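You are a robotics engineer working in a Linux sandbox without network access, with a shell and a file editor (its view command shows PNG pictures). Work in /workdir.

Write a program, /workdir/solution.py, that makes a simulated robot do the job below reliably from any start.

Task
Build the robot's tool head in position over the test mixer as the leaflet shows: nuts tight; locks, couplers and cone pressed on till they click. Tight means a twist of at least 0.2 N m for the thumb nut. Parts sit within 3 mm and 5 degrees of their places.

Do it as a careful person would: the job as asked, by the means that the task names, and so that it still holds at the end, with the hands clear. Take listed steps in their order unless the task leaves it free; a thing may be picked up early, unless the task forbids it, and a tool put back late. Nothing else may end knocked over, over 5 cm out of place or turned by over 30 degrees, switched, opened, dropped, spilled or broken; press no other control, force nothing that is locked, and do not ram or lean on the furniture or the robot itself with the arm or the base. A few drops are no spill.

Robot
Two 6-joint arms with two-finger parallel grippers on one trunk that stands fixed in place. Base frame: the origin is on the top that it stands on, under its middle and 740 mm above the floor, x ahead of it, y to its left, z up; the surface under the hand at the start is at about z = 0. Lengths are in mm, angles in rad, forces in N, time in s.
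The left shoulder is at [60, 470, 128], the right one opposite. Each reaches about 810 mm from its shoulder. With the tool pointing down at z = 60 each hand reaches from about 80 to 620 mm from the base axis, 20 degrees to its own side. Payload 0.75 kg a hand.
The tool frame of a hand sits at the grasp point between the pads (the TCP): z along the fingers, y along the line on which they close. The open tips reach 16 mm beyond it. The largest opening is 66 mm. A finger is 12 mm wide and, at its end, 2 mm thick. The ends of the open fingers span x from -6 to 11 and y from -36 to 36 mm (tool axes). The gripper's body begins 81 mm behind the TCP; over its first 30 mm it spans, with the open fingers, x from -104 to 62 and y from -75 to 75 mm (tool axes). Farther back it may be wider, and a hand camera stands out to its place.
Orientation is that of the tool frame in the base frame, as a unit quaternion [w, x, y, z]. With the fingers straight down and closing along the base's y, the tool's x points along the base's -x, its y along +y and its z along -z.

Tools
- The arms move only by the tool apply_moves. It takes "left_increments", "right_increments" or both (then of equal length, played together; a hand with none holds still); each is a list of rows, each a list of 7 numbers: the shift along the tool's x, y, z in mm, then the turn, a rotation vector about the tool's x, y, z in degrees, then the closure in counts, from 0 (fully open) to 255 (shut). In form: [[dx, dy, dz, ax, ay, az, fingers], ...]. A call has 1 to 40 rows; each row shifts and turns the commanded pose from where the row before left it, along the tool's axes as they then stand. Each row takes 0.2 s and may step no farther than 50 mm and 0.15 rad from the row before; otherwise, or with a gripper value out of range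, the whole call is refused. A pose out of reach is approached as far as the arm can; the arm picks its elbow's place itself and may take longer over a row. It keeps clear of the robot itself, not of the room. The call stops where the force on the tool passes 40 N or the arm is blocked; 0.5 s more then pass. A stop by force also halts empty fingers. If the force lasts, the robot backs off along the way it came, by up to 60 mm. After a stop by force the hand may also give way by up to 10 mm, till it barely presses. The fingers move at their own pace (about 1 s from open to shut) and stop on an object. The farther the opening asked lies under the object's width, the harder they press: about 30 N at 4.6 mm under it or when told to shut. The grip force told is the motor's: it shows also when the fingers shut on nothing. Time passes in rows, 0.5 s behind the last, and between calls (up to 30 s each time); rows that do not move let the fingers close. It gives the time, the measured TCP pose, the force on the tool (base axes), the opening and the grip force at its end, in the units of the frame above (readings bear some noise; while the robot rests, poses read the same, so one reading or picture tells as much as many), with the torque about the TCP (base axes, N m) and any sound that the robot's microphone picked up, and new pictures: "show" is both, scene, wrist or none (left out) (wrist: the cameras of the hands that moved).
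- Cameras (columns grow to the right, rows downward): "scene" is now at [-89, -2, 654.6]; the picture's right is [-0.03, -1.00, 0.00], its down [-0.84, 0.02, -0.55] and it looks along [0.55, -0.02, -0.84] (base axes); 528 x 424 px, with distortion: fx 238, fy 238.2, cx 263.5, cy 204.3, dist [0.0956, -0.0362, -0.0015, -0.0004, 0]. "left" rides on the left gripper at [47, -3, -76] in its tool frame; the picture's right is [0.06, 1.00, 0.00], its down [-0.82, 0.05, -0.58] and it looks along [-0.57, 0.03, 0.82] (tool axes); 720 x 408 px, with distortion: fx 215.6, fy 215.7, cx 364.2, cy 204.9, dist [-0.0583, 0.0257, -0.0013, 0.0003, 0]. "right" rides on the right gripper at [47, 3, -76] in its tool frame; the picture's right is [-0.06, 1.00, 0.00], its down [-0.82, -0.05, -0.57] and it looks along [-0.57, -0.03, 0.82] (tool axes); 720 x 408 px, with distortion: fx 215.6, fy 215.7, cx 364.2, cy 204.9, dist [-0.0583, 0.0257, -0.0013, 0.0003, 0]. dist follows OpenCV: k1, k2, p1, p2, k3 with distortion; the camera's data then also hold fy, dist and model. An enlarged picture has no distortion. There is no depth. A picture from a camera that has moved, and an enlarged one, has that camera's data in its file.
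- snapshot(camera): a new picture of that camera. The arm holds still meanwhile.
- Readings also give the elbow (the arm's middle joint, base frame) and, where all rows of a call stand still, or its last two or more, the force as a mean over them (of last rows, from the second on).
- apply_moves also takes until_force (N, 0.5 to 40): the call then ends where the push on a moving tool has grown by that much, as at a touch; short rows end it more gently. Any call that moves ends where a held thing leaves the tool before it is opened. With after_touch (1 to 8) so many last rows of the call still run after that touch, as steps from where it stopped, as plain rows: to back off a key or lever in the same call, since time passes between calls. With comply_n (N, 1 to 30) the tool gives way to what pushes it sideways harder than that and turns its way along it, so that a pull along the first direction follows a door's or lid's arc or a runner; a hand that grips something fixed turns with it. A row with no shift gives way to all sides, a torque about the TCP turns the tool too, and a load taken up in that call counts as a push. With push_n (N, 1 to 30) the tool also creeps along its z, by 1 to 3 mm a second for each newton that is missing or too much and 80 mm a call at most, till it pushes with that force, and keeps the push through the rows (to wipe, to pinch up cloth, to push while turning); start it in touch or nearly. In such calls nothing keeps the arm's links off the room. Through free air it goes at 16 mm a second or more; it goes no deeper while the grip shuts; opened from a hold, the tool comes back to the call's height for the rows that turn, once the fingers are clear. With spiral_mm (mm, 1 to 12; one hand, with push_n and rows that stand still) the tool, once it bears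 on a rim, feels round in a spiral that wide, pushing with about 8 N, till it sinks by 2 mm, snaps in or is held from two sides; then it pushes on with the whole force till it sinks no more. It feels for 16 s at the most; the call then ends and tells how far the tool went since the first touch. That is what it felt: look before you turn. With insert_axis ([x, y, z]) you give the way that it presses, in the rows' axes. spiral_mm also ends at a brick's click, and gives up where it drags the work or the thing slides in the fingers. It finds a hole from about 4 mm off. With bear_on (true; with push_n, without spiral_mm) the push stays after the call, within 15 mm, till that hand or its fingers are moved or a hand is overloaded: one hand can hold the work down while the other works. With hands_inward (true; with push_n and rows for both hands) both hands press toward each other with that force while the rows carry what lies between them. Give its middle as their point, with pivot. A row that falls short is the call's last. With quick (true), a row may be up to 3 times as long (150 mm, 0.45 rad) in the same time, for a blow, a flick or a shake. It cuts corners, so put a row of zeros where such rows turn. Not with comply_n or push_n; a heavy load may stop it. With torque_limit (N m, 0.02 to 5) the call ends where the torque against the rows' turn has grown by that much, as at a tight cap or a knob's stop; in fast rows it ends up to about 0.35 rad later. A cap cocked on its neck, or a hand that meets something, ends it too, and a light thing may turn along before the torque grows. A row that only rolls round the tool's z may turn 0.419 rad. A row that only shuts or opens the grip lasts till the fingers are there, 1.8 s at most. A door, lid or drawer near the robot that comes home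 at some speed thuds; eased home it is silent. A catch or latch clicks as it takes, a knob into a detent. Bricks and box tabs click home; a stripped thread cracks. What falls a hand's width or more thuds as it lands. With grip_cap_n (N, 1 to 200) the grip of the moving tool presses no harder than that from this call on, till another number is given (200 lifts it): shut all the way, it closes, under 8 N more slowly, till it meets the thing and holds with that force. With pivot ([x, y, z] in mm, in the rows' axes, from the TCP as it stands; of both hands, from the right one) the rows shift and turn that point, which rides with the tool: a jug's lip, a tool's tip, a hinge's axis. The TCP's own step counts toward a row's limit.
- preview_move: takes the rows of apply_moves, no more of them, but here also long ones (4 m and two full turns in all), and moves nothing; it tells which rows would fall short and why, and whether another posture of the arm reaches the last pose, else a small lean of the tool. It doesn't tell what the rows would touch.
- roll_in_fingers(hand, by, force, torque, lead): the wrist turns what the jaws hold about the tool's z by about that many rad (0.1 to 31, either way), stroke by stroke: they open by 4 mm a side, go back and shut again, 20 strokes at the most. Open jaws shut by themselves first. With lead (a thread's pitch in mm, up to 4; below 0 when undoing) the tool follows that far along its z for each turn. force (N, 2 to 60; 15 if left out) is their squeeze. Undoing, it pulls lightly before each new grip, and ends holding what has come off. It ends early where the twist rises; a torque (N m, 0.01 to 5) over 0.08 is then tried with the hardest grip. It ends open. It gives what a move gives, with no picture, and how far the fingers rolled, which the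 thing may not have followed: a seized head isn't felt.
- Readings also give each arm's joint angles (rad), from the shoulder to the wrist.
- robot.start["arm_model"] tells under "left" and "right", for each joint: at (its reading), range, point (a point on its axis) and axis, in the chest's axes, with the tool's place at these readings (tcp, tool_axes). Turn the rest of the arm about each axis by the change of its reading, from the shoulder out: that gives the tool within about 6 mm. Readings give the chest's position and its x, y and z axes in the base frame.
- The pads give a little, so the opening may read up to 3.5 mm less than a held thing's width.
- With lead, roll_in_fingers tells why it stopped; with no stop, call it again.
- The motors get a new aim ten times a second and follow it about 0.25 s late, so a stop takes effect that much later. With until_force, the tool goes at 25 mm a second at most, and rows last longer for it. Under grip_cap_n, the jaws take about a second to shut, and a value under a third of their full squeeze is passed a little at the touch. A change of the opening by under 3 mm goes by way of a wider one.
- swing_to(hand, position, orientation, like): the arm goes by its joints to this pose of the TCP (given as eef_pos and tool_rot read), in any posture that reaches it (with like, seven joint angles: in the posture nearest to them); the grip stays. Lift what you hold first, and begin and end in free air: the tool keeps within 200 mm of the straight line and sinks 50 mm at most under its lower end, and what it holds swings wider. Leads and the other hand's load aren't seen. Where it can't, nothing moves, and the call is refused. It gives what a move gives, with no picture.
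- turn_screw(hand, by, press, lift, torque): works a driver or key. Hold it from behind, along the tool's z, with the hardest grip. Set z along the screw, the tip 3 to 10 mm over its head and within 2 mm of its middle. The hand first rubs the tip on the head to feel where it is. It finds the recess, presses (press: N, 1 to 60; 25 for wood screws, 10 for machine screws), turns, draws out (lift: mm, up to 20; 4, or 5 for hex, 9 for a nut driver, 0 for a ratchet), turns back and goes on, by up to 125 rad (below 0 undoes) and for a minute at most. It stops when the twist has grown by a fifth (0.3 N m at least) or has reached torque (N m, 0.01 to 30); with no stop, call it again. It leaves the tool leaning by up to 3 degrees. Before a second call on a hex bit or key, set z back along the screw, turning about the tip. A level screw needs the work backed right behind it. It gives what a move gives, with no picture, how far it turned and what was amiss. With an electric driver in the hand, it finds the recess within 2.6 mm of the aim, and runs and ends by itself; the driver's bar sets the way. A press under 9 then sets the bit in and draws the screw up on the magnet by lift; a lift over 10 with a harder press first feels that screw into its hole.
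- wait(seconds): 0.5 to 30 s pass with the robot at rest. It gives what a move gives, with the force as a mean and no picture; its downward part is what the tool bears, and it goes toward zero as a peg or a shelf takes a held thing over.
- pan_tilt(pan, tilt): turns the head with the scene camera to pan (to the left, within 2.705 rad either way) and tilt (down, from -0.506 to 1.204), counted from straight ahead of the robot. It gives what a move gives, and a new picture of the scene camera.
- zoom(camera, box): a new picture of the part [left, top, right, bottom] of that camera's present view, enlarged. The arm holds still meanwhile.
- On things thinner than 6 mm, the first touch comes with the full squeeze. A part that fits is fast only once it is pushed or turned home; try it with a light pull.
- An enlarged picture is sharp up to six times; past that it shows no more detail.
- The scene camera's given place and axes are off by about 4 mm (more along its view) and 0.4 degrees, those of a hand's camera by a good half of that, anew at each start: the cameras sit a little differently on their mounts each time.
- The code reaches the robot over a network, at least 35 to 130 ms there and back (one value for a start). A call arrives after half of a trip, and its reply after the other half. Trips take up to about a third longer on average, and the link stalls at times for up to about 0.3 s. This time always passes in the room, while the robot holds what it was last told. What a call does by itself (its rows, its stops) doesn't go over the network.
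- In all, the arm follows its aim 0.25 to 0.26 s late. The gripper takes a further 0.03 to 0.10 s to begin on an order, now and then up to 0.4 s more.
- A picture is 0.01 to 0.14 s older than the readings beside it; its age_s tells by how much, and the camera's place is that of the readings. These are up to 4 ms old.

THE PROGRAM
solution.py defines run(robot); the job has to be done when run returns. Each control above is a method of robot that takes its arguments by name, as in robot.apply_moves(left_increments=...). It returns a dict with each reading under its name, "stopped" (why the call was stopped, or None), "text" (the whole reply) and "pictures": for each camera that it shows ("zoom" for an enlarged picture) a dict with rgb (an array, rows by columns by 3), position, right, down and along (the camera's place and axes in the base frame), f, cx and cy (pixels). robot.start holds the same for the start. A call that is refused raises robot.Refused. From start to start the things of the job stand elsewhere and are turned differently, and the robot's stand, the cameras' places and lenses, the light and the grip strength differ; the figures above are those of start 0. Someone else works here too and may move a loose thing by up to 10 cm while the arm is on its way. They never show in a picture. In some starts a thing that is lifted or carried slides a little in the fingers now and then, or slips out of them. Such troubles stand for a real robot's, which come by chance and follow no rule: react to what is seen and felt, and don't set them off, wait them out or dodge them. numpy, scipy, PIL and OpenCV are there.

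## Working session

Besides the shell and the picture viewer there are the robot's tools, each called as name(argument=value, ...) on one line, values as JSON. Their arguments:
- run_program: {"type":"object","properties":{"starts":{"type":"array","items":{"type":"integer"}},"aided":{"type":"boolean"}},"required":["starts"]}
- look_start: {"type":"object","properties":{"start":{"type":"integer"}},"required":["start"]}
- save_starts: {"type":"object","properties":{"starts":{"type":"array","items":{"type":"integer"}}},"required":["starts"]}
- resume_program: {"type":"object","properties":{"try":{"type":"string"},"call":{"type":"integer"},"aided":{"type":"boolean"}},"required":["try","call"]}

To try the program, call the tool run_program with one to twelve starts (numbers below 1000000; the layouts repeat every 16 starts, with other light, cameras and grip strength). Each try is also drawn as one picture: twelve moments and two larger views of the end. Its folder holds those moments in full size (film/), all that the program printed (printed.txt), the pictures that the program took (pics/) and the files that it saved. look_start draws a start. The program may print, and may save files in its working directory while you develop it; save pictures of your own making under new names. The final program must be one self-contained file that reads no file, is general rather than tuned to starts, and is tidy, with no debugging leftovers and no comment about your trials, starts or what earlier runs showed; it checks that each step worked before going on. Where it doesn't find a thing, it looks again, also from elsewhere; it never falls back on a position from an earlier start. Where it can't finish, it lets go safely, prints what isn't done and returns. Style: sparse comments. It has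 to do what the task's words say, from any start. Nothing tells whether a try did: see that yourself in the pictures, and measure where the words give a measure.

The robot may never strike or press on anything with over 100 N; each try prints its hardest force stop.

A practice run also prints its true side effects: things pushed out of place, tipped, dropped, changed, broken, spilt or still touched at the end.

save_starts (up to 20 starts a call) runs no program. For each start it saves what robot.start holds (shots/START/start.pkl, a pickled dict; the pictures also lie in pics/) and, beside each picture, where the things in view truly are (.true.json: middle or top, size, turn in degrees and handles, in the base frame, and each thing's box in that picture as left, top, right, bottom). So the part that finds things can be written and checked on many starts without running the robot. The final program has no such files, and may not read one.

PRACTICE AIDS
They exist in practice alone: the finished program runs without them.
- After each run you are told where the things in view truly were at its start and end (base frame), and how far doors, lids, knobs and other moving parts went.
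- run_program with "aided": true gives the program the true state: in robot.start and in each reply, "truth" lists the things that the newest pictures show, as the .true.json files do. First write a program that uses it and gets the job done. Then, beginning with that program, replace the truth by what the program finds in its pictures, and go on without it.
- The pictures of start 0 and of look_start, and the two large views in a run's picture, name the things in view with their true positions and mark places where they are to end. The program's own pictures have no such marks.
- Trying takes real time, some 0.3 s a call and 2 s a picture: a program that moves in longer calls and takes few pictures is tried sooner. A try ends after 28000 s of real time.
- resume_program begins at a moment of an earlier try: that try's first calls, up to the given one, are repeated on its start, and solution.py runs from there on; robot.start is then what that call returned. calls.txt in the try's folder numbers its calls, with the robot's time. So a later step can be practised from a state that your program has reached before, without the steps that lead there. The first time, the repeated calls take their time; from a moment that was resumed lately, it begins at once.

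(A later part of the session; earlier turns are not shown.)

```bash
cd /workdir; wc -l src/*; cat dev/build.py; cat src/a_geom.py src/b_vision.py
```

```text
  183 src/a_geom.py
  214 src/b_vision.py
  105 src/c_parts.py
   94 src/d_survey.py
  354 src/e_arm.py
  186 src/f_plan.py
  144 src/g_table.py
  137 src/h_hands.py
  212 src/i_mount.py
  151 src/j_job.py
 1780 total
"""python3 dev/build.py [final]: joins src/*.py into solution.py"""
import glob,sys,re
final='final' in sys.argv
out=[]
for f in sorted(glob.glob('/workdir/src/[a-z]_*.py')):
    for l in open(f).read().rstrip('\n').split('\n'):
        if re.match(r'from [a-z]_\w+ import \*',l): continue
        if l.endswith('#dev') and final: continue
        if l.startswith('from devtools'): out.append("import sys; sys.path.insert(0,'/workdir/dev')")
        out.append(l)
s=re.sub(r'\n{4,}','\n\n\n','\n'.join(out))+'\n'
for a in sys.argv[1:]:
    if '=' in a: s+=a+'\n'
open('/workdir/solution.py','w').write(s); compile(s,'solution.py','exec'); print(len(s.split('\n')),'lines')
"""Builds the tool head over the test mixer, step by step as the leaflet shows.

Lengths are in mm. Every part has an edge model; the cameras lay these models on their pictures to tell
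where the parts are, and the same fits keep a model of each arm's true pose up to date.
"""
from devtools import DEV  #dev
import re
from collections import namedtuple
from contextlib import suppress
from itertools import cycle, permutations

import cv2
import numpy as np
from scipy.spatial import cKDTree
from scipy.spatial.transform import Rotation

inv = np.linalg.inv
norm = np.linalg.norm
SIDES = (-1, 1)


class Trouble(Exception):
    """A step did not go as planned."""


# ---------------------------------------------------------------- poses

def pose(p=(0, 0, 0), R=np.eye(3)):
    T = np.eye(4)
    T[:3, :3], T[:3, 3] = R, p
    return T


def spin(v):
    return cv2.Rodrigues(np.array(v, float))[0]


def turn_of(R):
    return Rotation.from_matrix(R[:3, :3]).as_rotvec()


def about_y(degrees):
    return spin([0, np.radians(degrees), 0])


def about_z(degrees):
    return spin([0, 0, np.radians(degrees)])


def yaw_of(T):
    return np.degrees(np.arctan2(T[1, 0] - T[0, 1], T[0, 0] + T[1, 1]))


def tilt_of(T):
    return np.degrees(np.arccos(np.clip(T[2, 2], -1, 1)))


def twist(v):
    return pose(v[:3], spin(v[3:]))


def twist_of(T):
    return np.r_[T[:3, 3], turn_of(T)]


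def carry(T, P):
    return np.asarray(P, float) @ T[:3, :3].T + T[:3, 3]


def raised(T, dz):
    return pose((0, 0, dz)) @ T


def between(A, B, share):
    return pose(A[:3, 3] + share * (B[:3, 3] - A[:3, 3]), A[:3, :3] @ spin(share * turn_of(inv(A) @ B)))


def cube(p, half):
    return p + half * np.array([(i, j, k) for i in SIDES for j in SIDES for k in SIDES])


def spread(mm, degrees):
    """The covariance of a pose that may be off by so much along and about its axes."""
    return np.diag(np.r_[np.broadcast_to(mm, 3), np.radians(np.broadcast_to(degrees, 3))] ** 2 + 1e-10)


# ---------------------------------------------------------------- shapes

def block(x, y, sx, sy, z0, z1, soft=0.0):
    return 'block', np.array([x, y, (z0 + z1) / 2]), np.array([sx, sy, z1 - z0]) / 2, soft


def rod(x, y, d, z0, z1, top=None, soft=0.0):
    return 'rod', np.array([x, y, (z0 + z1) / 2]), np.array([d, top or d, z1 - z0]) / 2, soft


def ring(x, y, d, z):
    return 'ring', np.array([x, y, z], float), np.array([d, d, 0]) / 2, 0.0


def patch(x, y, z, sx, sy, sz=0):
    return 'patch', np.array([x, y, z], float), np.array([sx, sy, sz]) / 2, 0.0


def wire(a, b):
    return 'wire', (np.array(a) + b) / 2, (np.array(b) - a) / 2, 0.0


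def hulls(shape):
    """The corner points of each solid of a shape."""
    a = np.linspace(0, 2 * np.pi, 16, endpoint=False)
    for kind, c, h, _ in shape:
        if kind == 'block':
            yield cube(c, h)
        elif kind == 'rod':
            yield c + np.vstack([np.c_[r * np.cos(a), r * np.sin(a), 0 * a + z] for r, z in ((h[0], -h[2]), (h[1], h[2]))])


def outline(shape, eye, step):
    """Points on the edges of a shape that face the eye, and the edges' directions."""
    P, D = [], []

    def line(a, b):
        n = max(2, int(norm(b - a) / step))
        P.append(a + np.outer((np.arange(n) + 0.5) / n, b - a))
        D.append(np.tile((b - a) / norm(b - a), (n, 1)))

    def arc(c, r, mid, half):
        n = max(6, int(2 * half * r / step))
        a = mid + half * (2 * (np.arange(n) + 0.5) / n - 1)
        P.append(c + r * np.c_[np.cos(a), np.sin(a), 0 * a])
        D.append(np.c_[-np.sin(a), np.cos(a), 0 * a])

    for kind, c, h, soft in shape:
        e = eye - c
        if kind in ('block', 'patch'):
            h = h - 0.3 * soft
            for k, i, j in ((0, 1, 2), (1, 2, 0), (2, 0, 1)):
                for si in (-1, 1)[:2 if h[i] else 1]:
                    for sj in (-1, 1)[:2 if h[j] else 1]:
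                        if h[k] and (kind == 'patch' or si * e[i] > h[i] or sj * e[j] > h[j]):
                            a = np.zeros(3)
                            a[i], a[j] = si * h[i], sj * h[j]
                            line(c + a - np.eye(3)[k] * h[k], c + a + np.eye(3)[k] * h[k])
        elif kind == 'wire':
            line(c - h, c + h)
        elif kind == 'ring':
            arc(c, h[0], 0, np.pi)
        else:
            mid = np.arctan2(e[1], e[0])
            reach = (h[0] + h[1]) / 2 + e[2] * (h[1] - h[0]) / (2 * h[2])
            half = np.arccos(np.clip(reach / np.hypot(e[0], e[1]), -1, 1))
            for r, s in ((h[0], -1), (h[1], 1)):
                width = np.pi if s * e[2] > h[2] else half
                if width > 0.2:
                    arc(c + [0, 0, s * (h[2] - 0.3 * soft)], r - 0.3 * soft, mid, width)
            for a in (mid - half, mid + half) if 0.2 < half < 3 else ():
                out = np.array([np.cos(a), np.sin(a), 0])
                line(c + h[0] * out - [0, 0, h[2] - soft], c + h[1] * out + [0, 0, h[2] - soft])
    return np.vstack(P), np.vstack(D)


def hidden(P, eye, shape, grow=-0.45):
    """Which points the solids of a shape hide from the eye."""
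    out = np.zeros(len(P), bool)
    D = eye - P
    D[np.abs(D) < 1e-9] = 1e-9
    for kind, c, h, soft in shape:
        if kind not in ('block', 'rod'):
            continue
        Q = P - c
        h = np.maximum(h + grow - 0.3 * soft, 0.05)
        a, b = (-h - Q) / D, (h - Q) / D
        near, far = np.minimum(a, b), np.maximum(a, b)
        if kind == 'block':
            near, far = near.max(1), far.min(1)
        else:
            dd, qd = (D[:, :2] ** 2).sum(1), (Q[:, :2] * D[:, :2]).sum(1)
            root = np.sqrt(np.maximum(qd ** 2 - dd * ((Q[:, :2] ** 2).sum(1) - h[:2].min() ** 2), 0))
            near = np.maximum(near[:, 2], (-qd - root) / dd)
            far = np.minimum(far[:, 2], (-qd + root) / dd)
        out |= (np.maximum(near, 0) < np.minimum(far, 1))
    return out
from a_geom import *  #dev


# ---------------------------------------------------------------- pictures

class Picture:
    def __init__(self, data):
        self.rgb = np.ascontiguousarray(data['rgb'])
        self.f, self.c = float(data['f']), np.array([data['cx'], data['cy']], float)
        self.size = np.array(self.rgb.shape[1::-1])
        axes = np.c_[data['right'], data['down'], data['along']]
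        self.cam = pose(data['position'], Rotation.from_matrix(axes).as_matrix())
        self.tone = np.log(self.rgb.astype(np.float32) + 25)
        self.mask = np.zeros(self.rgb.shape[:2], bool)
        self.blurred = {}

    def smooth(self, sigma):
        if sigma not in self.blurred:
            self.blurred[sigma] = cv2.GaussianBlur(self.tone, (0, 0), sigma)
        return self.blurred[sigma]

    def project(self, P):
        Q = carry(inv(self.cam), P)
        return self.f * Q[..., :2] / np.maximum(Q[..., 2:], 1) + self.c

    def on_level(self, uv, z):
        d = self.cam[:3, :3] @ np.r_[(np.asarray(uv) - self.c) / self.f, 1]
        return self.cam[:3, 3] + d * (z - self.cam[2, 3]) / d[2]

    def mat(self):
        """The tone of the blue mat in this picture."""
        tones = self.tone[::4, ::4][~self.mask[::4, ::4]]
        blueness = tones[:, 2] - tones[:, 0]
        return np.median(tones[blueness > np.percentile(blueness, 88) - 0.1], 0)

    def scale(self, p):
        return self.f / norm(p - self.cam[:3, 3])

    def clear(self, uv, margin=3):
        ok = ((uv > margin) & (uv < self.size - 1 - margin)).all(1)
        u, v = uv[ok].round().astype(int).T
        ok[ok] = ~self.mask[v, u]
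        return ok

    def covered(self, solids, grow):
        """The pixels that convex solids cover, each given by its corner points."""
        out = np.zeros(self.mask.shape, np.uint8)
        for P in solids:
            hull = cv2.convexHull(np.clip(self.project(P), -9000, 9000).round().astype(np.int32))
            cv2.fillConvexPoly(out, hull, 1)
            if grow:
                cv2.polylines(out, [hull], True, 1, 2 * int(grow))
        return out > 0

    def edges(self, things, others=(), pixels=5):
        """The visible edge points of placed shapes, and their directions."""
        eye = self.cam[:3, 3]
        Ps, Ds = [], []
        for shape, T in things:
            P, D = outline(shape, carry(inv(T), eye), max(0.6, pixels / self.scale(T[:3, 3])))
            Ps.append(carry(T, P))
            Ds.append(D @ T[:3, :3].T)
        P, D = np.vstack(Ps), np.vstack(Ds)
        keep = (P - eye) @ self.cam[:3, 2] > 20
        keep &= (np.abs(self.project(P) - self.size / 2) < self.size / 2 + 60).all(1)
        P, D = P[keep], D[keep]
        for shape, T in [*things, *others]:
            keep = ~hidden(carry(inv(T), P), carry(inv(T), eye), shape)
            P, D = P[keep], D[keep]
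        return P, D

    def normals(self, P, D):
        uv = self.project(P)
        t = self.project(P + 0.1 * D) - uv
        t /= norm(t, axis=1, keepdims=True) + 1e-9
        return uv, np.c_[-t[:, 1], t[:, 0]]

    def nearest_edge(self, uv, n, reach):
        """How far along each normal the likeliest edge lies, and how distinct it is."""
        step = max(0.5, reach / 6)
        s = np.arange(-15, 16) * step
        tone = self.smooth(0.8 if step < 1 else 1.4 if step < 2 else 2.2)
        line = 0
        for side in (-2, 0, 2):
            at = (uv + side * n[:, ::-1] * [1, -1])[:, None] + s[:, None] * n[:, None]
            line = line + cv2.remap(tone, at.astype(np.float32), None, cv2.INTER_LINEAR,
                                    borderMode=cv2.BORDER_REPLICATE) / 3
        g = norm(line[:, 2:] - line[:, :-2], axis=2) / (2 * min(step, 1.5))
        mid, before, after = g[:, 1:-1], g[:, :-2], g[:, 2:]
        strength = np.where((mid >= before) & (mid > after), mid ** 2 / (mid ** 2 + 0.03 ** 2), 0)
        rank = strength * mid ** 0.25 * np.exp(-0.5 * (s[2:-2] / reach) ** 2)
        i, k = np.arange(len(uv)), rank.argmax(1)
        bend = np.minimum(before[i, k] - 2 * mid[i, k] + after[i, k], -1e-9)
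        return s[2:-2][k] + step * np.clip(0.5 * (before[i, k] - after[i, k]) / bend, -1, 1), strength[i, k]


def disc(radius):
    return cv2.getStructuringElement(cv2.MORPH_ELLIPSE, (2 * int(radius) + 1,) * 2)


def shifts(pic, P, D, reach, tolerance, most):
    """The picture shifts, within reach, that lay the most edge points on like edges."""
    cell = max(1.0, tolerance / 1.5)
    r = int(reach / cell) + 1
    uv, n = pic.normals(P, D)
    low = np.clip(uv.min(0) - reach - 10, 0, pic.size - 20).astype(int)
    high = np.clip(uv.max(0) + reach + 10, low + 20, pic.size).astype(int)
    part = np.s_[low[1]:high[1], low[0]:high[0]]
    small = cv2.resize(pic.smooth(0.8)[part], None, fx=1 / cell, fy=1 / cell, interpolation=cv2.INTER_AREA)
    blind = cv2.resize(pic.mask[part].astype(np.float32), small.shape[1::-1]) > 0
    gx, gy = cv2.Scharr(small, -1, 1, 0) / 32, cv2.Scharr(small, -1, 0, 1) / 32
    total = (gx ** 2 + gy ** 2).sum(2)
    at = np.floor((uv - low + 0.5) / cell).astype(int)
    kind = np.round(np.arctan2(n[:, 1], n[:, 0]) / np.pi * 8).astype(int) % 8
    inside = ((at >= -r) & (at < np.array(small.shape[1::-1]) + r)).all(1)
    score = np.zeros((2 * r + 1, 2 * r + 1), np.float32)
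    for k in range(8):
        g = ((gx * np.cos(k * np.pi / 8) + gy * np.sin(k * np.pi / 8)) ** 2).sum(2)
        like = g / (g + 0.05 ** 2) * (g / (total + 1e-9)) ** 3
        like[blind] = 0.15
        like = np.pad(cv2.GaussianBlur(like, (0, 0), 0.8), 2 * r, constant_values=0.15)
        for u, v in at[inside & (kind == k)] + r:
            score += like[v:v + 2 * r + 1, u:u + 2 * r + 1]
    peaks = np.argwhere(score == cv2.dilate(score, np.ones((5, 5))))
    peaks = peaks[np.argsort(-score[tuple(peaks.T)])[:most]]
    return (peaks[:, ::-1] - r) * cell


class Fit:
    """The rigid move that lays the edges of placed shapes on a picture.

    prior is the covariance of that move in the axes of frame; search and reach are in mm.
    """

    def __init__(self, pic, things, others, frame, prior, search=0.0, reach=1.5, guesses=(np.zeros(6),)):
        self.pic, self.frame, self.stiffness = pic, frame, inv(prior)
        self.x, self.score, self.count, self.cov, self.move = np.zeros(6), 0.0, 0, prior, np.eye(4)
        P, D = pic.edges(things, others)
        if len(P) < 15:
            return
        self.scale = pic.scale(np.median(P, 0))
        starts = list(guesses)
        for x in guesses if search else ():
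            M = self.move_of(x)
            A = self.slopes(carry(M, P)).mean(0)
            gain = prior @ A.T @ inv(A @ prior @ A.T + np.eye(2))
            found = shifts(pic, carry(M, P), D @ M[:3, :3].T, search * self.scale, reach * self.scale, 3)
            starts += [x + gain @ shift for shift in found]
        fine = self.fine = max(1.5, 0.3 * self.scale)
        ladder = np.geomspace(max(reach * self.scale, fine), fine, 7)
        thin = slice(None, None, len(P) // 350 + 1)
        tried = [self.refine(x, ladder, P[thin], D[thin]) for x in starts]
        most = max(t[2] for t in tried) or 1
        x = max(tried, key=lambda t: t[1] * (t[2] / most) ** 0.5 * np.exp(-0.01 * t[0] @ self.stiffness @ t[0]))[0]
        M = self.move_of(x)
        P, D = pic.edges([(shape, M @ T) for shape, T in things], others)
        self.x, self.score, self.count, H = self.refine(x, [1.5 * fine, fine, fine], carry(inv(M), P), D @ M[:3, :3])
        self.cov, self.move = inv(H), self.move_of(self.x)

    def move_of(self, x):
        return self.frame @ twist(x) @ inv(self.frame)

    def slopes(self, P):
        pic = self.pic
        Q = carry(inv(pic.cam), P)
        A = np.zeros((len(P), 2, 3))
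        A[:, 0, 0] = A[:, 1, 1] = 1
        A[:, :, 2] = -Q[:, :2] / Q[:, 2:]
        A = (A * (pic.f / Q[:, 2])[:, None, None]) @ (pic.cam[:3, :3].T @ self.frame[:3, :3])
        return np.concatenate([A, np.cross(carry(inv(self.frame), P)[:, None], A)], 2)

    def refine(self, x, reaches, points, directions):
        H, score, count = self.stiffness, 0.0, 0
        for px in reaches:
            M = self.move_of(x)
            P = carry(M, points)
            uv, n = self.pic.normals(P, directions @ M[:3, :3].T)
            ok = self.pic.clear(uv)
            if ok.sum() < 15:
                return x, 0.0, 0, H
            off, strength = self.pic.nearest_edge(uv[ok], n[ok], px)
            J = np.einsum('ni,nij->nj', n[ok], self.slopes(P[ok]))
            noise, dx = max(0.5, 0.2 * self.scale) * px / self.fine * np.sqrt(max(1, ok.sum() / 60)), np.zeros(6)
            for _ in range(4):
                w = strength / (1 + ((off - J @ dx) / (0.5 * px)) ** 2) ** 2 / noise ** 2
                H = (J.T * w) @ J + self.stiffness
                dx = np.linalg.solve(H, (J.T * w) @ off - self.stiffness @ x)
            x = x + dx
            near = np.exp(-0.5 * ((off - J @ dx) / max(1.2, 0.25 * self.scale)) ** 2)
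            score, count = float((strength * near).mean()), int(ok.sum())
        return x, score, count, H


class Camera:
    """Takes undistorted pictures of a part of a camera's view."""

    def __init__(self, robot, name):
        data = robot.start['pictures'][name]
        self.robot, self.name = robot, name
        self.lens = np.array([[data['f'], 0, data['cx']], [0, data['f'], data['cy']], [0, 0, 1]])
        self.dist = np.array(data['dist'] if data.get('dist') is not None else np.zeros(5), float)
        self.size = np.array(np.shape(data['rgb'])[1::-1], float)

    def take(self, points=None, closest=6.0):
        """points are in the camera's axes; the picture is enlarged as far as they stay in it."""
        low, high = np.zeros(2), self.size
        if points is not None:
            rays = np.c_[np.clip(points[:, :2] / np.maximum(points[:, 2:], 1), -1.6, 1.6), np.ones(len(points))]
            uv = cv2.projectPoints(rays, np.zeros(3), np.zeros(3), self.lens, self.dist)[0][:, 0]
            low, high = np.clip(uv.min(0), 0, self.size), np.clip(uv.max(0), 0, self.size)
        span = self.size * max(((high - low) / self.size).max(), 1 / closest)
        corner = np.clip((low + high - span) / 2, 0, self.size - span)
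        box = [int(v) for v in np.r_[corner, corner + span].round()]
        return Picture(self.robot.zoom(camera=self.name, box=box)['pictures']['zoom'])
```

```bash
cd /workdir; cat src/c_parts.py src/d_survey.py
```

```text
from b_vision import *  #dev


# ---------------------------------------------------------------- parts

# Paints as lightness, warmth and purpleness against the mat, with their tolerances.
YELLOW = (0.15, 1.75, -0.58), (0.25, 0.4, 0.18)
RED = (-0.33, 1.5, 0.55), (0.35, 0.4, 0.2)
BRASS = (-0.22, 1.55, -0.35), (0.25, 0.35, 0.15)
TAN = (-0.1, 1.1, -0.17), (0.35, 0.25, 0.1)
ORANGE = (-0.1, 1.7, 0.02), (0.3, 0.4, 0.2)
BLUE = (-0.05, -0.8, -0.05), (0.35, 0.35, 0.18)
BLACK = (-1.17, 0.28, 0.0), (0.3, 0.3, 0.18)
STEEL = (0.28, 0.38, 0.01), (0.22, 0.15, 0.1)
SLATE = (-0.37, 0.33, 0.01), (0.22, 0.13, 0.1)
CREAM = (0.52, 0.5, -0.02), (0.2, 0.17, 0.1)


class Kind:
    """A kind of part, in its own axes: x ahead, y along its length, z up from its foot.

    face: the size and height of its most telling painted face; ways: in how many turns about z it looks the
    same (0: round); width and tips: how wide it is where it is gripped, and how far down the fingertips go;
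    entry: how far above its seat it first meets its mate; sunk: how deep it stands in the tray; weight in N.
    """

    def __init__(self, name, shape, face, paint, ways, width=0.0, tips=0.0, entry=0.0, sunk=0.0, weight=0.0,
                 fastens=None):
        self.name, self.shape, self.face, self.paint, self.ways = name, shape, face, paint, ways
        self.width, self.tips, self.entry, self.sunk = width, tips, entry, sunk
        self.weight, self.fastens = weight, fastens
        self.corners = np.vstack(list(hulls(shape)))
        self.height = self.corners[:, 2].max()
        self.radius = norm(self.corners[:, :2], axis=1).max()


def screws(x, y, z):
    return [ring(i * x, j * y, d, z - dz) for i in SIDES for j in SIDES for d, dz in ((6.2, 0.3), (2.1, 0))]


POST_TOP, PIN_TOP, CUP_TOP, CUP_FLOOR = 94, 116.6, 48.4, 16
PINS, STUDS, SLOTS = 82, 48, 23.5
SENSOR_PORTS, AIR_PORTS = (21.5, 20), (-21.5, 20)

DOCK = Kind('dock', [
    block(0, 0, 120, 220, 0, 10, 1), block(0, 0, 62, 64.4, 10, 15.3, 1), block(-43.6, 0, 25.4, 68, 9, 43.8, 1.5),
    rod(0, 0, 50.1, 16, CUP_TOP), ring(0, 0, 37.2, CUP_TOP), *screws(53, 103, 12.7),
    *(block(0, s * PINS, 40, 22, 10, POST_TOP, 1) for s in SIDES),
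    *(rod(0, s * PINS, 8, POST_TOP, PIN_TOP, soft=2) for s in SIDES)], (120, 220, 10), SLATE, 1)
TRAY = Kind('tray', [
    block(0, 0, 120.4, 200.4, 0, 6, 1), block(0, 15, 90, 160, 6, 20), *screws(53, 93, 8)],
    (120, 200, 6), CREAM, 1)
VIAL = Kind('setting vial', [
    rod(0, 0, 31, 0, 36), rod(0, 0, 31, 36, 44), rod(0, 0, 31, 44, 53), rod(0, 0, 35, 53, 62, soft=1)],
    (35, 35, 62), YELLOW, 0, width=35, tips=50, entry=CUP_TOP - CUP_FLOOR)
PLATE = Kind('carrier plate', [
    block(0, 0, 52, 192, 0, 10), *(ring(0, s * PINS, 9.3, 10) for s in SIDES),
    *(rod(0, s * STUDS, 5.9, 10, 86, soft=1.5) for s in SIDES), *(patch(0, s * SLOTS, 9.8, 17.4, 9) for s in SIDES)],
    (52, 192, 10), STEEL, 2, width=52, tips=2, entry=PIN_TOP - POST_TOP, weight=2.7)
FINGER = Kind('gripper finger', [block(0, 0, 28, 14, 46, 57, 1), block(0, 0, 15.6, 7.7, 0, 46)],
              (28, 14, 57), TAN, 2, width=28, tips=48, entry=46, sunk=14)
LOCK = Kind('dock lock', [rod(0, 0, 17.7, 0, 17.7, soft=1.3)],
            (18, 18, 18), RED, 0, width=18, tips=6, entry=PIN_TOP - POST_TOP - 10, fastens='click')
BODY = Kind('gripper body', [
    block(0, 0, 60, 120, 12.8, 34), patch(-30, 0, 23.8, 0, 70, 16),
    *(block(0, s * STUDS, 52.4, 24, 0, 12.8) for s in SIDES), *(ring(0, s * STUDS, 7.4, 34) for s in SIDES),
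    *(ring(SENSOR_PORTS[0], s * SENSOR_PORTS[1], d, 34.4) for s in SIDES for d in (16.1, 12.6)),
    *(ring(AIR_PORTS[0], s * AIR_PORTS[1], d, 34.4) for s in SIDES for d in (12, 8.1))],
    (60, 120, 34), STEEL, 1, width=60, tips=21, entry=76, weight=3.4)
SENSOR = Kind('finger sensor', [rod(0, 0, 14, 14, 32.6, soft=0.5), ring(0, 0, 7.3, 33.1), rod(0, 0, 11.8, 0, 14)],
              (14, 14, 33), ORANGE, 0, width=14, tips=21, entry=14, sunk=14)
COUPLER = Kind('air coupler', [
    rod(0, 0, 15, 8.2, 15.6, soft=0.5), rod(0, 0, 13.5, 15.6, 26.7, soft=1), ring(0, 0, 5.2, 27), rod(0, 0, 7, 0, 8.2)],
    (14, 14, 27), BLUE, 0, width=14, tips=17, entry=7.5, sunk=8, fastens='click')
SLEEVE = Kind('spacer sleeve', [rod(0, 0, 17.6, 0, 19.8), ring(0, 0, 7.5, 19.8)],
              (18, 18, 20), BLACK, 0, width=18, tips=8, entry=42)
BAR = Kind('flange bar', [
    block(0, 0, 23.9, 123.9, 1.5, 7.5), *(ring(0, s * STUDS, 7.1, 8) for s in SIDES), rod(0, 0, 12, 8, 20, top=9.5)],
    (24, 124, 8), BLACK, 2, width=24, tips=1.5, entry=22)
NUT = Kind('thumb nut', [rod(0, 0, 25.9, 3.8, 13.6, soft=1), ring(0, 0, 6.4, 14), ring(0, 0, 24.5, 14)],
           (25, 25, 14), BRASS, 0, width=26, tips=4, entry=14, fastens='thread')
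CONE = Kind('changer cone', [
    rod(0, 0, 39.7, 0, 6), rod(0, 0, 40.3, 6, 10.2), rod(0, 0, 40, 10.2, 16.5), rod(0, 0, 21.5, 16.5, 32, top=15)],
    (40, 40, 16), STEEL, 0, width=40, tips=5, entry=12, fastens='click')
TRAY_TOP = 20
THREAD = 6.0


class Thing:
    def __init__(self, kind, T):
        self.kind, self.T = kind, T
        self.cov = spread((3, 3, 0), (0, 0, 1.5 if kind.ways else 0))
        self.caught, self.fast, self.thread = kind.sunk, not kind.fastens, THREAD

    @property
    def placed(self):
        return self.kind.shape, self.T

    @property
    def solids(self):
        return [carry(self.T, P) for P in hulls(self.kind.shape)]

    @property
    def middle(self):
        return carry(self.T, (0, 0, self.kind.height / 2))
from c_parts import *  #dev


# ---------------------------------------------------------------- finding things

MAT = np.log(np.float32([113, 140, 170]))


class TopView(Picture):
    """Pictures from one place, redrawn as if the camera looked straight down: a pixel is 1 mm of the table."""

    def __init__(self, pictures, low, high):
        eye = pictures[0].cam[:3, 3]
        self.low = np.array(low, int)
        x, y = np.mgrid[self.low[0]:int(high[0]), self.low[1]:int(high[1])]
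        table = np.dstack([x, y, 0 * x])
        tone, seen = np.zeros((*x.shape, 3), np.float32), np.zeros(x.shape, bool)
        for pic in pictures:
            at = pic.project(table).astype(np.float32)
            valid = cv2.remap(np.pad(~pic.mask[2:-2, 2:-2], 2).astype(np.uint8), at, None, cv2.INTER_NEAREST) > 0
            tone[valid] = cv2.remap(pic.tone - pic.mat(), at, None, cv2.INTER_LINEAR)[valid]
            seen |= valid
        super().__init__(dict(rgb=np.uint8(np.clip(np.exp(tone + MAT) - 25, 0, 255)), position=eye, f=eye[2],
                              cx=eye[1] - self.low[1], cy=eye[0] - self.low[0],
                              right=(0, 1, 0), down=(1, 0, 0), along=(0, 0, -1)))
        self.mask = cv2.dilate((~seen).astype(np.uint8), disc(2)) > 0
        colour = cv2.transform(tone, np.array([[1 / 3, 1 / 3, 1 / 3], [1, 0, -1], [0.5, -1, 0.5]]))
        self.colour = cv2.resize(colour, None, fx=0.5, fy=0.5, interpolation=cv2.INTER_AREA)
        light, warmth, purple = cv2.split(cv2.blur(colour, (3, 3)))
        self.bare = (light > -0.75) & (light < 0.3) & (np.abs(warmth) < 0.2) & (np.abs(purple) < 0.15)

    def painted(self, paint):
        """How like the paint each pixel is, at half size."""
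        off = (((self.colour - np.float32(paint[0])) / np.float32(paint[1])) ** 2).sum(2)
        return np.exp(-off ** 2 / 12)

    def likely(self, kind, foot, like, within):
        """The poses in which the kind's face covers the most of its paint and has the least of it around."""
        sx, sy, z = kind.face
        grow = self.f / (self.f - foot - z) / 2
        n = int((kind.radius + 12) * grow)
        v, u = np.mgrid[-n:n + 1, -n:n + 1] / grow
        best, best_yaw = np.full(like.shape, -1, np.float32), np.zeros(like.shape)
        for yaw in np.radians(np.arange(-90, 90, 9) if kind.ways else [0]):
            a, b = v * np.cos(yaw) + u * np.sin(yaw), u * np.cos(yaw) - v * np.sin(yaw)
            beyond = np.maximum(abs(a) - sx / 2, abs(b) - sy / 2) if kind.ways else np.hypot(a, b) - sx / 2
            inner, outer = beyond < 0, (beyond > 2) & (beyond < 9)
            score = cv2.filter2D(like, -1, np.float32(inner / inner.sum() - outer / outer.sum()))
            best_yaw[score > best] = np.degrees(yaw)
            best = np.maximum(best, score)
        peaks = np.argwhere((best == cv2.dilate(best, np.ones((13, 13)))) & (best > 0.15))
        found = [(self.on_level(2 * at[::-1] + 0.5, foot + z), best_yaw[tuple(at)], best[tuple(at)]) for at in peaks]
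        found = sorted((f for f in found if within(f[0])), key=lambda f: -f[2])[:4]
        return [pose((*p[:2], foot), about_z(yaw)) for p, yaw, score in found if score > 0.65 * found[0][2]]

    def find(self, kind, known, within, foot=0.0):
        """The pose of an upright part of this kind that is none of the known things, or None."""
        explained = self.covered([P for t in known for P in t.solids], 2) | self.mask
        taken = self.covered([P for t in known if t.kind is not TRAY for P in t.solids], 0) | self.mask
        like = self.painted(kind.paint)
        free = cv2.resize(np.float32(~taken), like.shape[::-1])
        sx, sy, z = kind.face
        face = next(hulls([block(0, 0, sx, sy, z, z) if kind.ways else rod(0, 0, sx, z, z)]))
        best, least = None, 0.0
        for T in self.likely(kind, foot, like * free, within):
            for turn in (0, 180) if kind.ways == 1 else (0,):
                guess = T @ pose(R=about_z(turn))
                fit = Fit(self, [(kind.shape, guess)], [t.placed for t in known], guess,
                          spread((15, 15, 0), (0, 0, 6 if kind.ways else 0)), search=20, reach=4 if kind.ways else 2)
                thing = Thing(kind, fit.move @ guess)
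                on_face = cv2.resize(np.float32(self.covered([carry(thing.T, face)], 0)), like.shape[::-1]) * free
                paint = (like * on_face).sum() / (on_face.sum() + 1)
                around = self.covered(thing.solids, 10) & ~self.covered(thing.solids, 4)
                alone = (self.bare | explained)[around].mean() if around.any() else 0
                DEV.log('   cand', kind.name, thing.T[:2, 3], yaw_of(thing.T), float(paint), fit.score, float(alone))  #dev
                merit = fit.score ** 2 * paint ** 0.5 * alone
                if fit.score > 0.5 and paint > 0.3 and alone > 0.55 and merit > least:
                    best, least = thing.T, merit
        return best

    def strangers(self, known):
        """How high unknown things ahead may be over each pixel's place, by how far their images stretch."""
        other = ~self.bare & ~self.mask & ~self.covered([P for t in known for P in t.solids], 6)
        other = cv2.morphologyEx(other.astype(np.uint8), cv2.MORPH_OPEN, disc(3))
        other = cv2.morphologyEx(other, cv2.MORPH_CLOSE, disc(5))
        radii = np.arange(200, 1300)
        angles = np.radians(np.arange(-50, 50, 0.1))[:, None]
        at = np.dstack([self.c[0] + radii * np.sin(angles), self.c[1] + radii * np.cos(angles)])
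        rays = cv2.remap(other, at.astype(np.float32), None, cv2.INTER_NEAREST) > 0
        end = np.minimum.accumulate(np.where(rays, radii[-1], radii)[:, ::-1], 1)[:, ::-1]
        tall = np.float32(rays * (self.f * (1 - radii / end) + 5))
        v, u = np.mgrid[:self.size[1], :self.size[0]] - self.c[::-1, None, None]
        at = np.dstack([np.hypot(u, v) - radii[0], (np.degrees(np.arctan2(u, v)) + 50) / 0.1])
        return cv2.remap(tall, at.astype(np.float32), None, cv2.INTER_NEAREST)
```

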